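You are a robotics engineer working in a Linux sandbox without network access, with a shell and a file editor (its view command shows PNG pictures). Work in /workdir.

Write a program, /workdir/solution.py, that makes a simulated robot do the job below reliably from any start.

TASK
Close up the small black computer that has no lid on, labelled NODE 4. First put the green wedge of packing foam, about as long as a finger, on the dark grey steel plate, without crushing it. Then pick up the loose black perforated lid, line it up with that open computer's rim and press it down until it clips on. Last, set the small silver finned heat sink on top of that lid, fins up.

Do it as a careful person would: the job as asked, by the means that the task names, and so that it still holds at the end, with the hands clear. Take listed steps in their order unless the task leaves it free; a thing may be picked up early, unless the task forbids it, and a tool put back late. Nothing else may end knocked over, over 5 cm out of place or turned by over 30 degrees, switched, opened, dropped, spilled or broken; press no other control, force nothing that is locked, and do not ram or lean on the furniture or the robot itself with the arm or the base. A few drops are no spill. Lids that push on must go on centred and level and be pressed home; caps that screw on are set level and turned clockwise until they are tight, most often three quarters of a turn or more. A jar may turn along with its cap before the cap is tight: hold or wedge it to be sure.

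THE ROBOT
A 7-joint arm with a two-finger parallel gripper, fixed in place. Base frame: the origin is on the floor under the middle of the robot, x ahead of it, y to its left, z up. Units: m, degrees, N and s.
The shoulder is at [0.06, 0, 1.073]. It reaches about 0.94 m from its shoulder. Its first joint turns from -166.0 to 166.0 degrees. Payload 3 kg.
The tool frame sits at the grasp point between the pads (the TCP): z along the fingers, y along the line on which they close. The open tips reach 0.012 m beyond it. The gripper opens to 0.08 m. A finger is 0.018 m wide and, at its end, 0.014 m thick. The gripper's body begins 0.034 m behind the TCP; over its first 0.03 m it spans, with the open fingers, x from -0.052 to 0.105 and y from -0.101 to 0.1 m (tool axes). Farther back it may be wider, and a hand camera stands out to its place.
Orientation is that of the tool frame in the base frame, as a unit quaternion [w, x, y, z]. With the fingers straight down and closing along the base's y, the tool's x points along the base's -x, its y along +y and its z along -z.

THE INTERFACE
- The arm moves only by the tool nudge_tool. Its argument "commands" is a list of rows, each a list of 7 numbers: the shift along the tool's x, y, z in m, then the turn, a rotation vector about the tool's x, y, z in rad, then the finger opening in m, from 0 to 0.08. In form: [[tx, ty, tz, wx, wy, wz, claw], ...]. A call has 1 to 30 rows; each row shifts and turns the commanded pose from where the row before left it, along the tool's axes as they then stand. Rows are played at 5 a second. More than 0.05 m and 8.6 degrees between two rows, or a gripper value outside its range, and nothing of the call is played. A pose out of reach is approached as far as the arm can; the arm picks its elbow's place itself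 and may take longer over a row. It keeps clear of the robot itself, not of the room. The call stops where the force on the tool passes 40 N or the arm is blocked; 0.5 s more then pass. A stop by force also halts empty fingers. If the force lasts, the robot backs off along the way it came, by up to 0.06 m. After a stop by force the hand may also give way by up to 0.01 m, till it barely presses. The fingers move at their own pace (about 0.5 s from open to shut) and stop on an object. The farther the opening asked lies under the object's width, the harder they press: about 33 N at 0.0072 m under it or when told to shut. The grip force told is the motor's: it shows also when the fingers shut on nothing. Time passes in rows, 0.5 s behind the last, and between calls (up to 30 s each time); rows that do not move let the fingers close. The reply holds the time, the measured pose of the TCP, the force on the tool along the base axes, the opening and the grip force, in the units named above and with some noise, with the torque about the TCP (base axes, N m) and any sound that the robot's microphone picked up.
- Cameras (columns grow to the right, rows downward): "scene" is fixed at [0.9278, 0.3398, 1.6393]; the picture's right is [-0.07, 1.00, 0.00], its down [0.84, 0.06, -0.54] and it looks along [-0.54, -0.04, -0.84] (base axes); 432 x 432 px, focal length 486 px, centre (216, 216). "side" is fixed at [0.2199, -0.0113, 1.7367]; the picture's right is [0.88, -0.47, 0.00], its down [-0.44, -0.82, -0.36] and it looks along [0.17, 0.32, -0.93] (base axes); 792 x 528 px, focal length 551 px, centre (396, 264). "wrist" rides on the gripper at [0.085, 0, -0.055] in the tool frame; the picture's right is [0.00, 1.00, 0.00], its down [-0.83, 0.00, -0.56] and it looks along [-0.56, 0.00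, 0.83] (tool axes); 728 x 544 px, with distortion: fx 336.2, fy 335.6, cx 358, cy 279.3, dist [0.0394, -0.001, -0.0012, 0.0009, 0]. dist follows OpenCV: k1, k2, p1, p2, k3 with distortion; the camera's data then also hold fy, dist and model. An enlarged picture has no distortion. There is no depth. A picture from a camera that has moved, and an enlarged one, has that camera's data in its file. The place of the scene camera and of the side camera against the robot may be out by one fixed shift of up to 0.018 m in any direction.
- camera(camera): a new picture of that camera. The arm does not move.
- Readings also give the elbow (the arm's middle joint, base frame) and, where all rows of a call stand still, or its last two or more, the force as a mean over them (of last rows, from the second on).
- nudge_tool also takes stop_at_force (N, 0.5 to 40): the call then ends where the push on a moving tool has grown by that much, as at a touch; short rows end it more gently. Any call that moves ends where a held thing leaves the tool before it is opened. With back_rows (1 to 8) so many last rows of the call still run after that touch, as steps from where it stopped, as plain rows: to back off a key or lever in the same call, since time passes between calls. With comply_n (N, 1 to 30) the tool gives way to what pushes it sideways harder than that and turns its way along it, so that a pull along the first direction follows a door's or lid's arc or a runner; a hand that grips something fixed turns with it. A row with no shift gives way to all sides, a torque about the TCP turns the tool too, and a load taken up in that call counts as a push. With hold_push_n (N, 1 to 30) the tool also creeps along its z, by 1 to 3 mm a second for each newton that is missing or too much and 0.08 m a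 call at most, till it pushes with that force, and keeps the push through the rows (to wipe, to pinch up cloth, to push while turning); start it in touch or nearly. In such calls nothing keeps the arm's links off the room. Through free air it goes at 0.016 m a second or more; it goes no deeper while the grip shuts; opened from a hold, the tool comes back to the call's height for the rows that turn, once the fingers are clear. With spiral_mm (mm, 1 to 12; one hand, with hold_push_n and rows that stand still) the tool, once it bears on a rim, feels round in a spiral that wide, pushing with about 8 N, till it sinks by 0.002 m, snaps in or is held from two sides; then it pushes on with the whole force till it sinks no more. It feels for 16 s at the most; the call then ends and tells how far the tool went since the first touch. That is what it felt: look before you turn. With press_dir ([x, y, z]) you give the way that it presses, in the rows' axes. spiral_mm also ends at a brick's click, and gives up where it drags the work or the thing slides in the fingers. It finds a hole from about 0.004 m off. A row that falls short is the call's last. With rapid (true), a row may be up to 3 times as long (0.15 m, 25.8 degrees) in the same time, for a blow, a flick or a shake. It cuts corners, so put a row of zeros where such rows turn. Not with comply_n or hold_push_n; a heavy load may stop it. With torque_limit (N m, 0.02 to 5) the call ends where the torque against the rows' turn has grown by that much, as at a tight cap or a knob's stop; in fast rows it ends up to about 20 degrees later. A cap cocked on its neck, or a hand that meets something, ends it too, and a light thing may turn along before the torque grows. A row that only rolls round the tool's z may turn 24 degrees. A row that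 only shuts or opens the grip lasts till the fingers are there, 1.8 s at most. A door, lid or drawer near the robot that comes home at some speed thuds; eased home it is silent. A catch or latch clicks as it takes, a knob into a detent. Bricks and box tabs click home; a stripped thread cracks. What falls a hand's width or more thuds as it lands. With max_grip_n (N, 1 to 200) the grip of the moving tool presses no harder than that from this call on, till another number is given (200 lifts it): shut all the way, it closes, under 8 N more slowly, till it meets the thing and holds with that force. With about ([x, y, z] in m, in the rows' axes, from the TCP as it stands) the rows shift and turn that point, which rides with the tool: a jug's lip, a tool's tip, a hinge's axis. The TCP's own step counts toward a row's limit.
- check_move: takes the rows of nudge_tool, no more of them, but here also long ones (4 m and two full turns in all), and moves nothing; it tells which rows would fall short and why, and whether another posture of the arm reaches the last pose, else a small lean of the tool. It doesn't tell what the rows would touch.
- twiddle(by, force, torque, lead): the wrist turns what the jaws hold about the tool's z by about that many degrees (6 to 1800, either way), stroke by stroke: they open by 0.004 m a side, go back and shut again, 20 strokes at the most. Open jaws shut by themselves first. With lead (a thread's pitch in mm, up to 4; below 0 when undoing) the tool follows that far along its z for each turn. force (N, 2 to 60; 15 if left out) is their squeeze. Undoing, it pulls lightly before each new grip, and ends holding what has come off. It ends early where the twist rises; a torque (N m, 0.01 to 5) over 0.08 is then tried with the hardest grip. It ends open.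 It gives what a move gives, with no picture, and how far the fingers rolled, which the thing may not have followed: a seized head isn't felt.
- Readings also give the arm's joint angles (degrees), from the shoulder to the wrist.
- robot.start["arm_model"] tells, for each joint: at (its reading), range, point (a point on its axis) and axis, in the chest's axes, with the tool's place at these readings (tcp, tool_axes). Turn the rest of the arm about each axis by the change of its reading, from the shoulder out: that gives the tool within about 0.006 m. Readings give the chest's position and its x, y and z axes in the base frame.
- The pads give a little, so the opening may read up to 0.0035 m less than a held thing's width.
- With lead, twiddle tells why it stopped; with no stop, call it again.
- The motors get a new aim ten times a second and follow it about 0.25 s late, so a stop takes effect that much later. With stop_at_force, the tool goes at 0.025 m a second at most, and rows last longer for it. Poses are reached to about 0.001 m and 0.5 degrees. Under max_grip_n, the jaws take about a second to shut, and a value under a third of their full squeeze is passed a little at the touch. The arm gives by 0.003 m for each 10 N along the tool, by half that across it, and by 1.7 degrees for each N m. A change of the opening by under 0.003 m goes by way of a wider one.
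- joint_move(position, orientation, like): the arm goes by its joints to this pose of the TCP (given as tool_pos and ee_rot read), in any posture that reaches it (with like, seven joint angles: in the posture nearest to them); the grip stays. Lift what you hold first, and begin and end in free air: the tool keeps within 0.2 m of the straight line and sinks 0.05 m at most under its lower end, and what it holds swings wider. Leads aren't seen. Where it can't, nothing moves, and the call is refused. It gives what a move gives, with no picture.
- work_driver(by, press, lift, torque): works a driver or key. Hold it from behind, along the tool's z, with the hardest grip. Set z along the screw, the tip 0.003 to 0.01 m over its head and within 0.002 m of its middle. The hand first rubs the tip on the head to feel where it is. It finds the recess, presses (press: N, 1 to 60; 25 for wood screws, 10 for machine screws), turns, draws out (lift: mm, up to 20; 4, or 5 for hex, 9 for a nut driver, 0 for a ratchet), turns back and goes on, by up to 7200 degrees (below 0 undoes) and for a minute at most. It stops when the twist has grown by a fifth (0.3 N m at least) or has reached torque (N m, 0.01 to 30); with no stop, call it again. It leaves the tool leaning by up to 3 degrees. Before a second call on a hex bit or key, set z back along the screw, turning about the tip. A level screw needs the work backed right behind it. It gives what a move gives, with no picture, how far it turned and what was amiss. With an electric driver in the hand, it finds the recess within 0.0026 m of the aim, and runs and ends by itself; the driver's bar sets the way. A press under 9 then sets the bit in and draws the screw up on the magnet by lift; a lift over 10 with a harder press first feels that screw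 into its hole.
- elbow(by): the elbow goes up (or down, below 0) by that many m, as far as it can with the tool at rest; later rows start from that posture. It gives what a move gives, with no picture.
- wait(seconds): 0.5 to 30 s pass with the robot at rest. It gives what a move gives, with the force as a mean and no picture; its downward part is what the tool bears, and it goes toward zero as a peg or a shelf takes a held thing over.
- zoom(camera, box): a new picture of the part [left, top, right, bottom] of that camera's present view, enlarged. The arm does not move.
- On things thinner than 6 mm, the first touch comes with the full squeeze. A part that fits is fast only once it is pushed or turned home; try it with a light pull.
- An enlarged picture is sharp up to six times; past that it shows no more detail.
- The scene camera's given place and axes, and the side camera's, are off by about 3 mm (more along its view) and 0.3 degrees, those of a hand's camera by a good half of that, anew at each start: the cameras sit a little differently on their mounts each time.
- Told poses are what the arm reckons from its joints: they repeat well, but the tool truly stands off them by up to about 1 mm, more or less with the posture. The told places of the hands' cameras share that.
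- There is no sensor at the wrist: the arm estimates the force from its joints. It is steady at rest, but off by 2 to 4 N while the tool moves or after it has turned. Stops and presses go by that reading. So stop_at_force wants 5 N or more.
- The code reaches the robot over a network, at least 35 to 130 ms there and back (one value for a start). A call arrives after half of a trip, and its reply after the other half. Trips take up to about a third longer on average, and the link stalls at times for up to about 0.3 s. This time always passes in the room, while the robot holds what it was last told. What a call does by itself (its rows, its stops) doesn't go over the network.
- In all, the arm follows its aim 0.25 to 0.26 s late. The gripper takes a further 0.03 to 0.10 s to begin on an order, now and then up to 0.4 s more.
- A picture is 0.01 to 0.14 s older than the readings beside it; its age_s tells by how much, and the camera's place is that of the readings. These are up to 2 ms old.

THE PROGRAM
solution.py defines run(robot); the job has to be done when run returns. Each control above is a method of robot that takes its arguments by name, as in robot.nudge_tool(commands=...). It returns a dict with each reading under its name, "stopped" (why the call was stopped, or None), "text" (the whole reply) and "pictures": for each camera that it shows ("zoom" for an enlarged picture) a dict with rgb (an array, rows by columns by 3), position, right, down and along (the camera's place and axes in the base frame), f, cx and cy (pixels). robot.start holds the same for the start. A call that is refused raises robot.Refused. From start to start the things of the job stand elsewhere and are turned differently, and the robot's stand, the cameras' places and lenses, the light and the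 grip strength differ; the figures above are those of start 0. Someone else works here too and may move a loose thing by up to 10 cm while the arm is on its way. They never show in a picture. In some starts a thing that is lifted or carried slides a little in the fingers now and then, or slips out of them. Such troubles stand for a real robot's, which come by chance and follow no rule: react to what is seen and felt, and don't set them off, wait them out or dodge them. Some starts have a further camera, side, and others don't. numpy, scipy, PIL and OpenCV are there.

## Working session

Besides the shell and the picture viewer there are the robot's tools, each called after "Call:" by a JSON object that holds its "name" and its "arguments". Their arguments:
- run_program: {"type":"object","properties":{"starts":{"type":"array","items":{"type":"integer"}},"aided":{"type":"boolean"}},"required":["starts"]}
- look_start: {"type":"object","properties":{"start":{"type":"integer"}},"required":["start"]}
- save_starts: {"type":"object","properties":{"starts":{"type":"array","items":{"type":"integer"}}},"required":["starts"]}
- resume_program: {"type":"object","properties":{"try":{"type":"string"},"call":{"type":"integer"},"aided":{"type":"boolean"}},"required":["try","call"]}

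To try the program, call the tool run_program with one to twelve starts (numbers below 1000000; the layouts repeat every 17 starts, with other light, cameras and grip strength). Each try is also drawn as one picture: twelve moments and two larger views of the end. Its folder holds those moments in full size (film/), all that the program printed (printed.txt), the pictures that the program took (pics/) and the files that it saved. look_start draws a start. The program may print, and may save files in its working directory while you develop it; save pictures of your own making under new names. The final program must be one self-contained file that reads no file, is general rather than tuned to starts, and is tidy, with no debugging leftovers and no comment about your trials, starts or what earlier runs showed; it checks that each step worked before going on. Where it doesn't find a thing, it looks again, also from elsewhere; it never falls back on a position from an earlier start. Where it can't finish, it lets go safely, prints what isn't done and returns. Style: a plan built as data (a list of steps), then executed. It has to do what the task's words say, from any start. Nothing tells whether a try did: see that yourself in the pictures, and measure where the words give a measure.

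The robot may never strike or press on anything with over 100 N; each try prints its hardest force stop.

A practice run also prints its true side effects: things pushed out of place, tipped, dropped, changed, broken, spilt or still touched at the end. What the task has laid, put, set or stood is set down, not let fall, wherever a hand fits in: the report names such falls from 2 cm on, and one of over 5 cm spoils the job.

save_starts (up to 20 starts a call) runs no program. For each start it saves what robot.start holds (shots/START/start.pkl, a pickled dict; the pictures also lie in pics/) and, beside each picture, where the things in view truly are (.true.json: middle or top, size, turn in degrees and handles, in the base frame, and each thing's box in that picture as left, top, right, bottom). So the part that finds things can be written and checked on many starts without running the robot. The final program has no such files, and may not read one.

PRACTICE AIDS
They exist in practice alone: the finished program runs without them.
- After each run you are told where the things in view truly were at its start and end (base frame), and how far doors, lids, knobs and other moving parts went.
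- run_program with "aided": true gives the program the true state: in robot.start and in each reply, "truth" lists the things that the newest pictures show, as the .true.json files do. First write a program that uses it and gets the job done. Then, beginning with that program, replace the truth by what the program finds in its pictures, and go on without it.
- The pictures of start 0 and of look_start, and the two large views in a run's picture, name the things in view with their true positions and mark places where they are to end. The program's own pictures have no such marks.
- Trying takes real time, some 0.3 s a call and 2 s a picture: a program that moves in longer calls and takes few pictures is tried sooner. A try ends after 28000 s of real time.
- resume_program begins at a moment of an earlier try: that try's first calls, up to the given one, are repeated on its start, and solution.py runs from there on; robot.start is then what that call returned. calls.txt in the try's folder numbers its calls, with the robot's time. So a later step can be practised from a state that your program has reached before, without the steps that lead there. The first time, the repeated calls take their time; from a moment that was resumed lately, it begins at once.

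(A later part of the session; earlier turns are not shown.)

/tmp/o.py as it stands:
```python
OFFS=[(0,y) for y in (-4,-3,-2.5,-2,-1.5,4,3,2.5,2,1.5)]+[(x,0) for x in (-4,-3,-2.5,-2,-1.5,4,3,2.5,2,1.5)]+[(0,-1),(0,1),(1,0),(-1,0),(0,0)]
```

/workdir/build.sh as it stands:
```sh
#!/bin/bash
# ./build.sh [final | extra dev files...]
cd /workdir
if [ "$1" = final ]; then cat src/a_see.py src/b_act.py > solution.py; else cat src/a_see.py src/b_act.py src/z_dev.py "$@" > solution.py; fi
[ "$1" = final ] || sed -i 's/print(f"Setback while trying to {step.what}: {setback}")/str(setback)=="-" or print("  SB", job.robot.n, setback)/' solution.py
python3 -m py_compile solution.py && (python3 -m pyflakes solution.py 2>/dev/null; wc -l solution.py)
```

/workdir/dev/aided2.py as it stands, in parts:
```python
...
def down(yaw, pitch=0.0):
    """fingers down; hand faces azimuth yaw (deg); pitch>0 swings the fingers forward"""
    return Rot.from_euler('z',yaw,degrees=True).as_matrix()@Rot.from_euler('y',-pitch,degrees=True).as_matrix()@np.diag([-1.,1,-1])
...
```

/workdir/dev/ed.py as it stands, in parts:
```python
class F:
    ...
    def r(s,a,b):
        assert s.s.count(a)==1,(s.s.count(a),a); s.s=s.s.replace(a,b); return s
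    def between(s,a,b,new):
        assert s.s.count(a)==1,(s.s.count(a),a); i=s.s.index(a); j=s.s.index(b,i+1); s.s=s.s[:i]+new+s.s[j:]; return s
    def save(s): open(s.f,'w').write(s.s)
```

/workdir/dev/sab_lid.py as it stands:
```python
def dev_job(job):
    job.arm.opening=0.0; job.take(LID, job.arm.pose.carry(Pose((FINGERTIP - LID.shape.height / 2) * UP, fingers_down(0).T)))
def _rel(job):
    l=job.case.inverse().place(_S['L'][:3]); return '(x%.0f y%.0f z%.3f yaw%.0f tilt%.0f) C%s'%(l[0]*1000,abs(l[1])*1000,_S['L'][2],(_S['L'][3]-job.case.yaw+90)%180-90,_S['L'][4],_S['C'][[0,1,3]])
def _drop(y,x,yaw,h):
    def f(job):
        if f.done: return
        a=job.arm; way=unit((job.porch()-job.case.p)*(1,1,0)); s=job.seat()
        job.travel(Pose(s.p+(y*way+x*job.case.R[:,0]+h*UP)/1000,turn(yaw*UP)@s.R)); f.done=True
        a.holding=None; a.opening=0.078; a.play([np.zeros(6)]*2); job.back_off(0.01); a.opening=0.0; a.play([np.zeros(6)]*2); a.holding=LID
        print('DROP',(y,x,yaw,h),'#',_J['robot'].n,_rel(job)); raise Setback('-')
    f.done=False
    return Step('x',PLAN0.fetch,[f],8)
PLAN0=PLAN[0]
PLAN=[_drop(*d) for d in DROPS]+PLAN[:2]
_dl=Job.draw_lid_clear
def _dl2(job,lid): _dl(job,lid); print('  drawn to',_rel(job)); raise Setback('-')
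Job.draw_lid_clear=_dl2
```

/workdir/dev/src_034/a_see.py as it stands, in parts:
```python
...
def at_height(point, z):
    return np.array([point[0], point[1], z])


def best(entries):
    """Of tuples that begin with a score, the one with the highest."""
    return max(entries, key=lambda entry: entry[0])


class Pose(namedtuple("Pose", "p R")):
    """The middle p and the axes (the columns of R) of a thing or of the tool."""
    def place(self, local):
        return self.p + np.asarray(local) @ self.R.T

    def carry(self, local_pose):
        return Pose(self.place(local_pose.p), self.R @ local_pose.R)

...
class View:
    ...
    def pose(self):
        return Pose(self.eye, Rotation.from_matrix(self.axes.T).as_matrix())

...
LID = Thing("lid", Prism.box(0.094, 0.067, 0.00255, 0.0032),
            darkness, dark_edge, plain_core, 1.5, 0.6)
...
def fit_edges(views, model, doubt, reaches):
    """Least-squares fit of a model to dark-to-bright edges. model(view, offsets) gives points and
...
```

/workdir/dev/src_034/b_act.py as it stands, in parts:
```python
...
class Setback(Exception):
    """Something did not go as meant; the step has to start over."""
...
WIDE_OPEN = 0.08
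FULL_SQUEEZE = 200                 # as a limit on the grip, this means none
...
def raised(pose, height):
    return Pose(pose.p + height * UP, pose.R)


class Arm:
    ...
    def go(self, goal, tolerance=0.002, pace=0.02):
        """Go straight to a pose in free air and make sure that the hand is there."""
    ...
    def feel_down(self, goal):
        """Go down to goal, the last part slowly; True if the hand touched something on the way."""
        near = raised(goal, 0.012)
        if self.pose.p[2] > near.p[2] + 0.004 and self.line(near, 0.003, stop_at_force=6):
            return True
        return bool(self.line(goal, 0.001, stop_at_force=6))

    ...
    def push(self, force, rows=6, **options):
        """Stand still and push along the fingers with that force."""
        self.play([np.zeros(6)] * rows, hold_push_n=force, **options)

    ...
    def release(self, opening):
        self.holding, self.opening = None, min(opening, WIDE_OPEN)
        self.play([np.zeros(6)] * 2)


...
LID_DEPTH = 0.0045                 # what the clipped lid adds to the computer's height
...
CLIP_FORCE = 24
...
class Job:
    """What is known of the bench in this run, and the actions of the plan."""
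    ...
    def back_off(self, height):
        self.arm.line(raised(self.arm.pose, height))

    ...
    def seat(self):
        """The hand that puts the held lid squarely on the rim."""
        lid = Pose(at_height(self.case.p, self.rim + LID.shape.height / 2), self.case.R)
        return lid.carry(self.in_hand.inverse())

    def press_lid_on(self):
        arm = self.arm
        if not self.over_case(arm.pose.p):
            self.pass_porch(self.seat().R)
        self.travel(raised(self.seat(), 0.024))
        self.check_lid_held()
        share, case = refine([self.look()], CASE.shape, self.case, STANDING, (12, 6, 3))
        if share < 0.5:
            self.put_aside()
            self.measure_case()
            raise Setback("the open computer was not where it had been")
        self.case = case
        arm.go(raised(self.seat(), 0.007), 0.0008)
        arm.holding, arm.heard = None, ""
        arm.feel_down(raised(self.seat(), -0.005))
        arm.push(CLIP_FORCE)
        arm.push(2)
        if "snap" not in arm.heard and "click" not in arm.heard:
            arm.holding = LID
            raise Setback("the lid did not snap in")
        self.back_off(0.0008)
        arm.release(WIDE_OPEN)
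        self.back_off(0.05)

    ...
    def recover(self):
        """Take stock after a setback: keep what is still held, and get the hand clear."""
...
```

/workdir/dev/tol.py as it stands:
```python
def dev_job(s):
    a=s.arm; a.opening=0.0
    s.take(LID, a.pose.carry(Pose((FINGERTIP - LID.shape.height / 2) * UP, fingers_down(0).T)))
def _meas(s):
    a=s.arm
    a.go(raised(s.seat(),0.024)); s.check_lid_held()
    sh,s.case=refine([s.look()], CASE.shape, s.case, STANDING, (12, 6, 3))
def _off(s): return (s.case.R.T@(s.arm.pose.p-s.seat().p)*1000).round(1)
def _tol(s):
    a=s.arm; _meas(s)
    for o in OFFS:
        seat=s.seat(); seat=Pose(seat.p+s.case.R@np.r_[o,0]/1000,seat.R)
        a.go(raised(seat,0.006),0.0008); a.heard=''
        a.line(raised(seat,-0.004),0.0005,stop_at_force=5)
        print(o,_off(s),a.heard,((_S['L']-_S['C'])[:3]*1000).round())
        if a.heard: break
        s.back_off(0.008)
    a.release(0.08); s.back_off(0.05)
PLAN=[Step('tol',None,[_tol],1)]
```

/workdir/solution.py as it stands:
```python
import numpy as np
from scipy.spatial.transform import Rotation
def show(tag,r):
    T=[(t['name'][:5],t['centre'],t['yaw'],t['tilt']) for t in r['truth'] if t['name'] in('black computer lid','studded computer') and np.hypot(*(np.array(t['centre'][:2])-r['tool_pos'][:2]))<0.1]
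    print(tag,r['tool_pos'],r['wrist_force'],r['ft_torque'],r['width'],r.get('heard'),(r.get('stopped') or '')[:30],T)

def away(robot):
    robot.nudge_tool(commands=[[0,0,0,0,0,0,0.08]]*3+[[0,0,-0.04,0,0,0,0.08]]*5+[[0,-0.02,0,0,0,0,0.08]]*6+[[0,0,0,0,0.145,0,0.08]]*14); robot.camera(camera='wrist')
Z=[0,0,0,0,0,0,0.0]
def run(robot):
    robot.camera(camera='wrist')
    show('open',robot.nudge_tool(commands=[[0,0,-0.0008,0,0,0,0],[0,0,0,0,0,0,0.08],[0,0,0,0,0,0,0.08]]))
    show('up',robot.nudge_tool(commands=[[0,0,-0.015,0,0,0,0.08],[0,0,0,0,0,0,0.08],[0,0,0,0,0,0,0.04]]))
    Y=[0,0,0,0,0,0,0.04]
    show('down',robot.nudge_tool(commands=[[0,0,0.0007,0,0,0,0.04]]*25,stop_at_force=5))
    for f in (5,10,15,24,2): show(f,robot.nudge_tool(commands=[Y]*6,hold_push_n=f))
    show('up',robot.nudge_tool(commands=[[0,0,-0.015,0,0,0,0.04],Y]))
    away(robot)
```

View /workdir/pics/a.png

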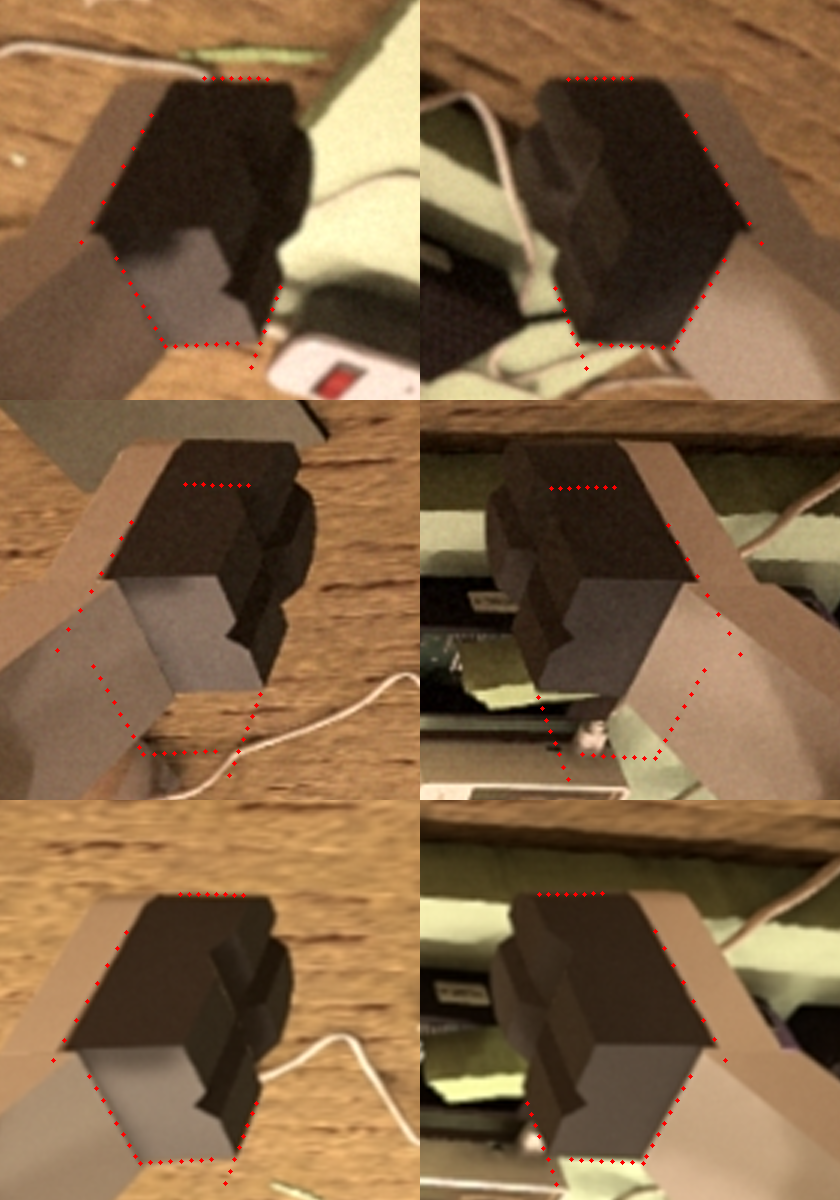

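```bash
cd /workdir && cat > /tmp/e.py <<'E'
from ed import F
f=F('b_act.py')
f.r('''        def model(view, shift):
            tool = view.pose.carry(self.tool_from_lens)
            return tool.place(points - shift), bright @ tool.R.T, True

        shift, share = fit_edges(views, model, (0.003,) * 3, (16, 10, 6, 3))
''','''        def fit_from(guess):
            def model(view, offsets):
                tool = view.pose.carry(self.tool_from_lens)
                return tool.place(points - guess - offsets), bright @ tool.R.T, True
            offsets, share = fit_edges(views, model, (0.003,) * 3, (16, 10, 6, 3))
            return share, guess + offsets

        share, shift = best(map(fit_from, 0.004 * np.r_[np.zeros((1, 3)), np.eye(3), -np.eye(3)]))
''')
f.r('''        arm.grip()
        if abs(arm.width - LID.shape.width) > 0.005:
''','''        arm.grip()
        if self.lid_snapped():
            raise Setback("the lid snapped in as the fingers took it")
        if abs(arm.width - LID.shape.width) > 0.005:
''')
f.r('''    def press_lid_on(self):
        arm = self.arm
''','''    def lid_snapped(self):
        return "snap" in self.arm.heard

    def seat_lid(self):
        """Line it up with the rim, press it in and let go."""
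        arm = self.arm
''')
f.between('''        arm.holding, arm.heard = None, ""
''','''    def measure_closed_case''','''        arm.holding = None
        arm.feel_down(raised(self.seat(), -0.005))
        if arm.press(CLIP_FORCE) < 0.0006 and not self.lid_snapped():
            arm.holding = LID
            raise Setback("the lid did not go into the rim")
        self.last_seen[LID.name] = self.load
        self.back_off(0.0008)
        arm.release(WIDE_OPEN)
        self.back_off(0.05)

    def press_lid_home(self):
        """A lid can stay short of its clips while the fingers hold it, so press on its top."""
        arm = self.arm
        hand = Pose(at_height(self.case.p, self.rim + LID_DEPTH + FINGERTIP), arm.pose.R)
        arm.release(LID.shape.width / 2)
        if arm.feel_down(raised(hand, -0.005)):
            arm.press(CLIP_FORCE)
        self.back_off(0.05)
        arm.release(WIDE_OPEN)
        if not self.lid_snapped():
            raise Setback("the lid did not snap in")

''')
f.r('''    def grip(self, force=FULL_SQUEEZE):
''','''    def press(self, force):
        """Push on what the hand touches and ease off again; returns how far that has gone down."""
        touched = self.pose.p[2]
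        self.push(force)
        self.push(2)
        return touched - self.pose.p[2]

    def grip(self, force=FULL_SQUEEZE):
''')
f.r('''# patience is how much the step's setbacks may cost before the job is given up.
Step = namedtuple("Step", "what fetch actions patience")
''','''# patience is how much the step's setbacks may cost before the job is given up.
# achieved tells that the step's aim is reached, so that its remaining actions are not needed.
Step = namedtuple("Step", "what fetch actions patience achieved", defaults=[lambda job: False])
''')
f.r('''    Step("clip the lid onto the open computer", Job.pick_lid, [Job.press_lid_on], 20),
''','''    Step("clip the lid onto the open computer", Job.pick_lid, [Job.seat_lid, Job.press_lid_home], 20,
         achieved=Job.lid_snapped),
''')
f.r('''            if step.fetch and not job.arm.holding:
                step.fetch(job)
            for action in step.actions:
                action(job)
            return True
        except (Setback, job.robot.Refused) as setback:
''','''            fetch = [step.fetch] if step.fetch and not job.arm.holding else []
            for action in fetch + step.actions:
                if not step.achieved(job):
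                    action(job)
            return True
        except (Setback, job.robot.Refused, *UNUSABLE_PICTURE) as setback:
''')
f.r('''FINGERTIP = 0.012  ''','''UNUSABLE_PICTURE = (ValueError, IndexError, cv2.error)     # what a fit to a useless picture may raise

FINGERTIP = 0.012  ''')
f.save()
E
cd dev && cat ed.py && python3 - < /tmp/e.py && cd .. && grep -n "measure_closed_case(self" src/b_act.py && grep -l press_lid_on dev/*.py; sed -i 's/press_lid_on/seat_lid/g' dev/sab_lid.py; ./build.sh; cd dev; sed -i 's/print(s,a.tool_from_lens.*/print(s,a.lens_shift*1000,[round(r[0][1],2) for r in R])/' /tmp/l.py; python3 - < /tmp/l.py | sed 's/np.float64//g'| tail -8; grep -h -o -E "\] .*(snap|click|thud)[a-z ]*" ../runs/0[23]*/log.txt | grep -o -E "(snap|click|thud)[a-z ]*" | sort | uniq -c
```

```text
class F:
    def __init__(s,f): s.f='/workdir/src/'+f; s.s=open(s.f).read()
    def r(s,a,b):
        assert s.s.count(a)==1,(s.s.count(a),a); s.s=s.s.replace(a,b); return s
    def between(s,a,b,new):
        assert s.s.count(a)==1,(s.s.count(a),a); i=s.s.index(a); j=s.s.index(b,i+1); s.s=s.s[:i]+new+s.s[j:]; return s
    def save(s): open(s.f,'w').write(s.s)
804:    def measure_closed_case(self, view):
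851:        self.measure_closed_case(self.look())
dev/e1.py
dev/solution_034.py
1517 solution.py
12 [ 0.65 -0.01  0.73] [(0.76), (0.76), (0.76), (0.76), (0.76), (0.76), (0.76)]
13 [ 0.4  -0.17 -2.03] [(0.82), (0.82), (0.82), (0.83), (0.82), (0.82), (0.82)]
14 [-0.14 -0.02  0.85] [(0.76), (0.76), (0.76), (0.75), (0.75), (0.76), (0.75)]
15 [-0.23 -0.87 -1.88] [(0.78), (0.78), (0.78), (0.79), (0.78), (0.78), (0.78)]
16 [-0.61 -1.75 -0.29] [(0.81), (0.82), (0.18), (0.81), (0.82), (0.82), (0.81)]
103 [-0.87 -0.56  1.15] [(0.73), (0.73), (0.73), (0.73), (0.73), (0.73), (0.73)]
106 [-1.38  0.34 -4.83] [(0.22), (0.16), (0.63), (0.16), (0.62), (0.16), (0.64)]
107 [0.84 1.46 1.62] [(0.79), (0.79), (0.78), (0.79), (0.78), (0.25), (0.41)]
      1 snap 
     12 snap  
```

```bash
cd /workdir && head -3 dev/tol.py > /tmp/o.py && python3 dev/res.py 035_start103 46 4 /tmp/o.py
```

```text
1535 solution.py
```

Call:
{"name": "resume_program", "arguments": {"try": "034_start103", "call": 46, "aided": true}}

```text
start 103: the program ran to its end; ended at 126 s after 48 calls; force stops 0; side effects: none; picture: runs/042_start103/film.png
truly, at the start (base frame, m): foam wedge middle [0.696, 0.34, 0.835], turned -91.0 degrees; steel plate middle [0.384, 0.023, 0.782], turned -176.0 degrees; studded computer middle [0.71, 0.333, 0.817], turned 87.0 degrees; heat sink middle [0.543, 0.328, 0.785], turned 106.0 degrees; black computer lid middle [0.43, 0.3, 0.782], turned -90.0 degrees; node 4 power button middle [0.689, 0.286, 0.82], slid to -0.0 (shut 0.0, open 0.001); torn card scrap middle [0.758, 0.096, 0.783], its own corners [[0.752, 0.134, 0.783], [0.721, 0.09, 0.791], [0.769, 0.061, 0.786], [0.798, 0.104, 0.784]], 100% lying open; router power plug middle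 [0.672, 0.41, 0.813], turned -92.0 degrees; adapter lead plug middle [0.751, 0.296, 0.813], turned 87.0 degrees
truly, at the end (base frame, m): foam wedge middle [0.389, 0.018, 0.794], turned 151.0 degrees; steel plate middle [0.384, 0.023, 0.782], turned -177.0 degrees; studded computer middle [0.709, 0.333, 0.817], turned 87.0 degrees; heat sink middle [0.71, 0.329, 0.838], turned 177.0 degrees; black computer lid middle [0.71, 0.333, 0.83], turned -92.0 degrees; node 4 power button middle [0.688, 0.286, 0.82], slid to -0.0 (shut 0.0, open 0.001); router power plug middle [0.672, 0.41, 0.813], turned -92.0 degrees; memory card middle [0.707, 0.291, 0.809], turned 177.0 degrees; mini router middle [0.711, 0.427, 0.817], turned -92.0 degrees; adapter lead plug middle [0.75, 0.296, 0.813], turned 87.0 degrees
truly, parts that move: node 4 power button slides from 0 (shut) to 1 (open) mm: -0 at the start, -0 to -0 on the way, -0 at the end; node 3 power button slides from 0 (shut) to 1 (open) mm: -0 at the start, -0 to -0 on the way, -0 at the end; node 2 cooling fan turns from 0 (shut) to 360 (open) degrees: -0 at the start, -0 to -0 on the way, -0 at the end; router reset button slides from 0 (shut) to 1 (open) mm: -0 at the start, -0 to -0 on the way, -0 at the end
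Done: the wedge is on the plate, the lid is clipped on and the heat sink stands on it.
clock 122.8 calls 43 bench 0.7784 lens [-0.6829 -1.0695  1.0156]
```

```bash
cd /workdir && dev/lg 042_start103 1 30
```

```text
start W=[0.389,0.018,0.794,151.0,0.0] L=[0.711,0.332,0.855,-93.0,0.0] P=[0.384,0.023,0.782,-177.0,0.0]
== seat_lid
 #1 69.5 2 [0.7106,0.3338,0.8642] F [0.8,-1.2,-1.5] w 0.0659 33.4 L=[0.711,0.334,0.855,-92.0,0.0]
refine -> [0.9180,([0.7111 0.3346 0.854 ] yaw 87.6 tilt 0.6)]
refine -> [0.8788,([0.71 0.3331 0.8161] yaw 87.4 tilt 0.0)]
 #4 70.7 2 [0.7099,0.3323,0.8459] F [-0.5,0.3,-1.1] w 0.0659 33.2 L=[0.711,0.333,0.837,-93.0,0.0]
 #5 73.7 13 S6 [0.7102,0.3325,0.8409] F [-1.9,-0.4,-0.2] w 0.0659 33.4 TOUCH L=[0.711,0.333,0.832,-92.0,0.0]
 #6 75.4 6 {'hold_push_n': 24} [0.7112,0.3329,0.8395] F [-5.3,-4.9,23.5] w 0.0659 33.2 snap C=[0.712,0.333,0.816,87.0,0.0] L=[0.712,0.333,0.83,-92.0,0.0]
 #7 77.2 6 {'hold_push_n': 2} [0.7102,0.3325,0.8397] F [1.3,-0.1,2.1] w 0.0659 32.8 pop C=[0.711,0.333,0.817,87.0,0.0] L=[0.711,0.333,0.831,-92.0,0.0]
 #8 78.3 2 [0.7103,0.3325,0.8397] F [-0.2,-1.1,1.3] w 0.0659 32.6 
 #9 79.3 2 [0.71,0.3325,0.8382] F [0.0,-0.3,-1.3] w 0.0799 0.1 snap C=[0.709,0.333,0.817,87.0,0.0] L=[0.709,0.333,0.83,-92.0,0.0]
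 #10 80.7 4 [0.7094,0.3326,0.8885] F [0.9,0.3,-1.1] w 0.0799 0.1 
== check_lid
 #11 81.6 2 [0.7106,0.3325,0.8907] F [-0.2,-1.5,-0.2] w 0.0799 0.0 
search closed computer -> [0.6528,([0.7091 0.333 0.8174] yaw 86.9 tilt 0.0)]
refine -> [0.8056,([0.7092 0.3331 0.8175] yaw 87.4 tilt 0.0)]
search open computer -> [0.0000,([0.7092 0.3331 0.8161] yaw 87.4 tilt 0.0)]
== pick_sink
 #13 'scene'}
 #14 zoom {'camera': 'scene','box': [0,114,110,224]}
spot_sink -> [0.2494,([ 0.1814 -0.1054 0.7839] yaw 0.0 tilt 0.0)]
 #15 zoom {'camera': 'scene','box': [50,154,178,281]}
spot_sink -> [0.3064,([0.3704 0.0178 0.7839] yaw 2.0 tilt 0.0)]
 #16 zoom {'camera': 'scene','box': [144,51,245,152]}
spot_sink -> [0.1879,([0.1103 0.1933 0.7839] yaw 0.0 tilt 0.0)]
 #17 zoom {'camera': 'scene','box': [114,171,249,305]}
spot_sink -> [0.3108,([0.437 0.1774 0.7839] yaw 90.0 tilt 0.0)]
 #18 zoom {'camera': 'scene','box': [143,92,256,205]}
spot_sink -> [0.3005,([0.2814 0.1849 0.7839] yaw 90.0 tilt 0.0)]
 #19 zoom {'camera': 'scene','box': [80,268,243,431]}
```

```bash
cd /workdir && for f in runs/*/log.txt; do s=$(grep -o -w -E "snap|pop|click|thud" $f | tr '\n' ' '); [ -n "$s" ] && echo "$s"; done | sort | uniq -c; grep -l -w pop runs/*/log.txt; grep -h -E "^  #.*q \[" runs/0[1-4]*/log.txt | sed -E 's/.*q \[[^]]*\]//; s/[WCLHP]=\[[^]]*\]//g; s/[0-9.]+//g' | sort | uniq -c | sort -rn | head -20
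```

```text
     21 snap 
      3 snap pop snap 
      1 snap snap snap snap snap snap snap snap snap snap snap snap 
      7 snap snap snap snap snap snap snap snap snap snap snap snap snap snap snap snap snap snap snap 
      1 snap snap snap snap snap snap snap snap snap snap snap snap snap snap snap snap snap snap snap snap snap snap 
      3 snap snap snap snap snap snap snap snap snap snap snap snap snap snap snap snap snap snap snap snap snap snap snap 
      2 thud 
runs/016_start3/log.txt
runs/021_start14/log.txt
runs/042_start103/log.txt
   2526    
    772     
     78   the row's line, as far along as the tool got   
     63   the row's line, as far along as the tool got  
     61      
     54  l; the commanded pose is now the measured one   
     24   snap   
     17    OOR
     16   the row's line, as far along as the tool got    
     10  l; the commanded pose is now the measured one    
      7  ); the commanded pose is now the measured one  
      4  l; the commanded pose is now the measured one  
      3  ); the commanded pose is now the measured one   
      2   snap  
      2   pop   
      1  l; the commanded pose is now the measured one thud  
      1   thud  
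      1   the row's line, as far along as the tool got snap 
      1   the row's line, as far along as the tool got     
      1   pop 
```

```bash
cd /workdir && for r in 016_start3 021_start14; do dev/lg $r | grep -B2 -A4 -w pop; done; grep -h -B3 -A1 "); the commanded pose" runs/0[1-4]*/log.txt | sed -e 's/ q \[[^]]*\]//; s/nudge //; s/the commanded pose is now the measured one/STOP/; s/ the row.s line, as far along as the tool got/TOUCH/; s/, /,/g' | cut -c1-150
```

```text
 #93 123.9 10 S6 [0.7603,0.3333,0.8408] F [0.1,0.2,0.0] w 0.066 20.9 TOUCH L=[0.761,0.333,0.832,-93.0,0.0]
 #94 125.8 6 {'hold_push_n': 24} [0.7619,0.3338,0.8394] F [-3.1,-0.7,22.8] w 0.066 21.3 snap C=[0.762,0.334,0.816,88.0,0.0] L=[0.762,0.334,0.83,-92.0,0.0]
 #95 127.6 6 {'hold_push_n': 2} [0.7601,0.3332,0.8398] F [-0.4,2.6,2.7] w 0.066 21.0 pop C=[0.76,0.333,0.817,88.0,0.0] L=[0.76,0.333,0.831,-92.0,0.0]
 #96 128.7 2 [0.76,0.3332,0.8398] F [-0.6,1.5,1.7] w 0.066 20.6 
 #97 129.9 2 [0.7599,0.333,0.8386] F [0.2,1.0,-0.9] w 0.08 0.1 snap L=[0.76,0.333,0.83,-92.0,0.0]
 #98 131.3 4 [0.7598,0.3333,0.889] F [0.2,0.6,1.3] w 0.08 0.2 
== check_lid
 #51 73.8 6 {'hold_push_n': 24} [0.7116,0.3343,0.8405] F [-5.5,-5.1,23.2] w 0.0657 43.6 snap C=[0.712,0.334,0.816,87.0,0.0] L=[0.712,0.334,0.83,-93.0,0.0]
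 #52 75.6 6 {'hold_push_n': 2} [0.711,0.334,0.8407] F [0.9,-0.2,1.2] w 0.0657 42.8 C=[0.711,0.333,0.817,87.0,0.0] L=[0.711,0.333,0.831,-93.0,0.0]
 #53 76.6 2 [0.7104,0.3337,0.8406] F [1.0,-0.5,1.9] w 0.0657 42.8 pop 
 #54 77.9 2 [0.7104,0.3338,0.8387] F [0.0,-1.1,-1.9] w 0.0799 0.0 snap L=[0.711,0.333,0.83,-93.0,0.0]
 #55 79.3 4 [0.71,0.3342,0.889] F [-1.0,0.0,-1.6] w 0.0799 0.1 
== check_lid
 #56 80.3 2 [0.7105,0.3333,0.8919] F [-0.7,-0.1,-3.0] w 0.0799 0.1 
measure_wedge -> Pose([0.3731 0.0865 0.7867] yaw 44.3 tilt 17.3) t0.6
  #36 42.4 2  [0.3734,0.0867,0.833] F [-2.0,-2.2,-1.6] w 0.08 0.1   
  #37 46.1 2  [0.3732,0.0867,0.8329] F [-2.6,-2.2,-1.5] w 0.0437 0.2   
  #38 49.5 14 {'stop_at_force': 6} [0.3724,0.0865,0.7964] F [0.7,1.2,-0.4] w 0.0464 0.0 ); STOP  
  #39 51.0 2  [0.3726,0.0866,0.7977] F [0.6,1.5,-0.6] w 0.0437 0.1   
--
measure_wedge -> Pose([0.396  0.0332 0.7873] yaw -179.3 tilt 79.0) t0.6
  #75 105.3 2  [0.3953,0.0329,0.8256] F [-0.9,0.1,-0.1] w 0.0796 0.0   
  #76 109.0 2  [0.3953,0.0329,0.8256] F [-1.2,-0.3,0.2] w 0.0435 0.0   
  #77 111.9 12 {'stop_at_force': 6} [0.3963,0.0333,0.7977] F [1.8,-2.1,-0.4] w 0.0418 0.0 ); STOP  
  #78 112.9 2  [0.3965,0.0331,0.7987] F [1.1,-0.8,-0.6] w 0.0418 0.0   
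--
  #45 58.1 2  [0.5343,-0.3237,0.8307] F [2.4,0.7,0.2] w 0.0798 0.0   
  #46 60.3 2  [0.5343,-0.3237,0.8307] F [2.4,1.1,-0.2] w 0.0421 0.0   
  #47 63.3 12 {'stop_at_force': 6} [0.5343,-0.3234,0.7996] F [-1.0,1.1,0.7] w 0.0421 0.0   
  #48 64.9 4 {'max_grip_n': 12} [0.5345,-0.3235,0.8] F [-1.0,1.3,2.0] w 0.0208 4.2 ); STOP   W=[0.538,-0.33,0.794,-153.0,0.0]
  #49 66.6 5  [0.534,-0.3231,0.8377] F [-1.6,-0.1,0.2] w 0.0195 1.5 l; STOP   W=[0.537,-0.33,0.832,-153.0,1.0]
--
  #80 111.6 5  [0.3758,0.0578,0.7993] F [2.3,-1.7,-0.2] w 0.034 0.0   
  #81 113.3 5  [0.3758,0.0578,0.7993] F [2.0,-2.0,-0.3] w 0.027 0.0   
  #82 114.8 5  [0.3758,0.0578,0.7993] F [2.0,-2.1,-0.5] w 0.0214 0.1 l; STOP   W=[0.381,0.054,0.794,172.0,0.0]
  #83 115.8 5  [0.3748,0.0569,0.8028] F [1.1,0.4,3.2] w 0.0143 15.3 ); STOP   W=[0.379,0.052,0.795,172.0,3.0]
  #84 117.0 5  [0.3756,0.0576,0.8157] F [1.1,0.2,-1.8] w 0.0138 2.9 l; STOP   W=[0.38,0.053,0.795,172.0,1.0]
--
  #96 132.5 2  [0.4952,0.0251,0.7992] F [0.7,-0.6,-1.4] w 0.0416 0.1   
  #97 134.3 5  [0.4953,0.0251,0.7992] F [0.3,-0.6,-1.2] w 0.0336 0.1   
  #98 136.1 5  [0.4953,0.0251,0.7992] F [0.3,-0.4,-1.2] w 0.0266 0.1   
  #99 137.4 5  [0.4959,0.0253,0.8023] F [-0.4,0.2,2.7] w 0.0168 23.4 ); STOP   W=[0.5,0.02,0.794,165.0,5.0]
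  #100 139.0 5  [0.4954,0.0252,0.8311] F [0.1,0.1,-2.6] w 0.0196 1.9    W=[0.5,0.02,0.825,163.0,0.0]
--
refine -> [0.7292,Pose([0.406  0.7782 0.7756] yaw 43.8 tilt 1.3)] t0.1
measure_lid -> Pose([0.406  0.7782 0.7756] yaw 43.8 tilt 1.3) t0.4
  #168 312.9 17  [0.4061,0.78,0.8497] F [-5.9,-7.0,32.8] w 0.0792 0.0   
  #169 313.8 3  [0.4062,0.7809,0.8505] F [-2.0,-0.5,1.4] w 0.0795 0.1 ); STOP  
!! Setback('the hand met something on its way')
--
refine -> [0.8333,Pose([0.4321 0.7541 0.7991] yaw -136.9 tilt 0.4)] t0.1
measure_lid -> Pose([0.4321 0.7541 0.7991] yaw -136.9 tilt 0.4) t0.5
  #174 319.6 5  [0.4319,0.7549,0.8484] F [-1.3,-2.3,19.5] w 0.0795 0.4   
  #175 320.6 2  [0.4333,0.7548,0.8482] F [-1.3,0.1,5.3] w 0.0795 0.0 ); STOP  
!! Setback('the hand met something on its way')
--
refine -> [0.7812,Pose([0.428 0.761 0.797] yaw 43.0 tilt 0.1)] t0.0
measure_lid -> Pose([0.428 0.761 0.797] yaw 43.0 tilt 0.1) t0.3
  #180 325.8 4  [0.4281,0.7613,0.8491] F [-2.1,-4.8,19.7] w 0.0795 0.1    C=[0.475,0.528,0.805,134.0,25.0] L=[0.47,0.523,0.819,-51.0,25.0]
  #181 326.8 2  [0.4291,0.7616,0.849] F [-0.3,0.4,2.8] w 0.0792 0.0 ); STOP  
!! Setback('the hand met something on its way')
--
refine -> [0.8021,Pose([0.4324 0.7671 0.7871] yaw -138.5 tilt 7.4)] t0.1
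measure_lid -> Pose([0.4324 0.7671 0.7871] yaw -138.5 tilt 7.4) t0.3
  #190 335.9 5  [0.4328,0.7682,0.851] F [-2.1,-2.2,21.0] w 0.0792 0.2   
  #191 336.9 2  [0.4341,0.7685,0.8504] F [-0.3,-1.2,2.1] w 0.0795 0.1 ); STOP  
!! Setback('the hand met something on its way')
--
  #38 54.5 2  [0.429,0.2999,0.815] F [-0.3,-2.5,-0.5] w 0.0799 0.1   
  #39 56.5 7 {'stop_at_force': 6} [0.4302,0.3002,0.7985] F [0.7,1.9,2.2] w 0.0799 0.1   
  #40 59.4 14 {'stop_at_force': 6} [0.4305,0.3003,0.792] F [0.2,-1.3,0.0] w 0.0799 0.0 TOUCH  
  #41 60.3 1 {'max_grip_n': 200} [0.4298,0.3001,0.7919] F [-0.9,-0.1,-2.3] w 0.0659 33.1 ); STOP  
  #42 61.7 3  [0.4295,0.3001,0.7917] F [-0.5,-1.1,-2.8] w 0.0659 32.8   
```

```bash
cd /workdir
cat > /tmp/e.py <<'E'
from ed import F
f=F('b_act.py')
f.r('''        self.heard = ""
''','''        self.snapped = False       # a clip was heard to snap in, and not to pop out since
''')
f.r('''        self.heard += str(reply.get("heard") or "")
''','''        heard = str(reply.get("heard"))
        self.snapped = "snap" in heard or (self.snapped and "pop" not in heard)
''')
f.r('''        if self.lid_snapped():
            raise Setback("the lid snapped in as''','''        if arm.snapped:
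            raise Setback("the lid snapped in as''')
f.r('''    def lid_snapped(self):
        return "snap" in self.arm.heard

''','')
f.r('0.0006 and not self.lid_snapped():','0.0006 and not arm.snapped:')
f.r('''        if not self.lid_snapped():''','''        if not arm.snapped:''')
f.r('achieved=Job.lid_snapped','achieved=lambda job: job.arm.snapped')
f.r('''# achieved tells that the step's aim is reached, so that its remaining actions are not needed.
''','''# achieved tells whether the step's aim was reached in spite of a setback.
''')
f.r('''                job.recover()
            fetch = [step.fetch] if step.fetch and not job.arm.holding else []
            for action in fetch + step.actions:
                if not step.achieved(job):
                    action(job)
''','''                job.recover()
                if step.achieved(job):
                    return True
            if step.fetch and not job.arm.holding:
                step.fetch(job)
            for action in step.actions:
                action(job)
''')
f.r('''            arm.holding = None
        if not arm.holding:
            arm.release(arm.width + 0.015)''','''        if not arm.holding or (thing is LID and arm.snapped):
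            arm.release(arm.width + 0.015)''')
f.r('''        arm.release(WIDE_OPEN)
        self.back_off(0.05)

    def press_lid_home''','''        arm.release(WIDE_OPEN)
        self.back_off(0.018)

    def press_lid_home''')
f.save()
E
cd dev && python3 - < /tmp/e.py && cd .. && ./build.sh
```

```text
1516 solution.py
```

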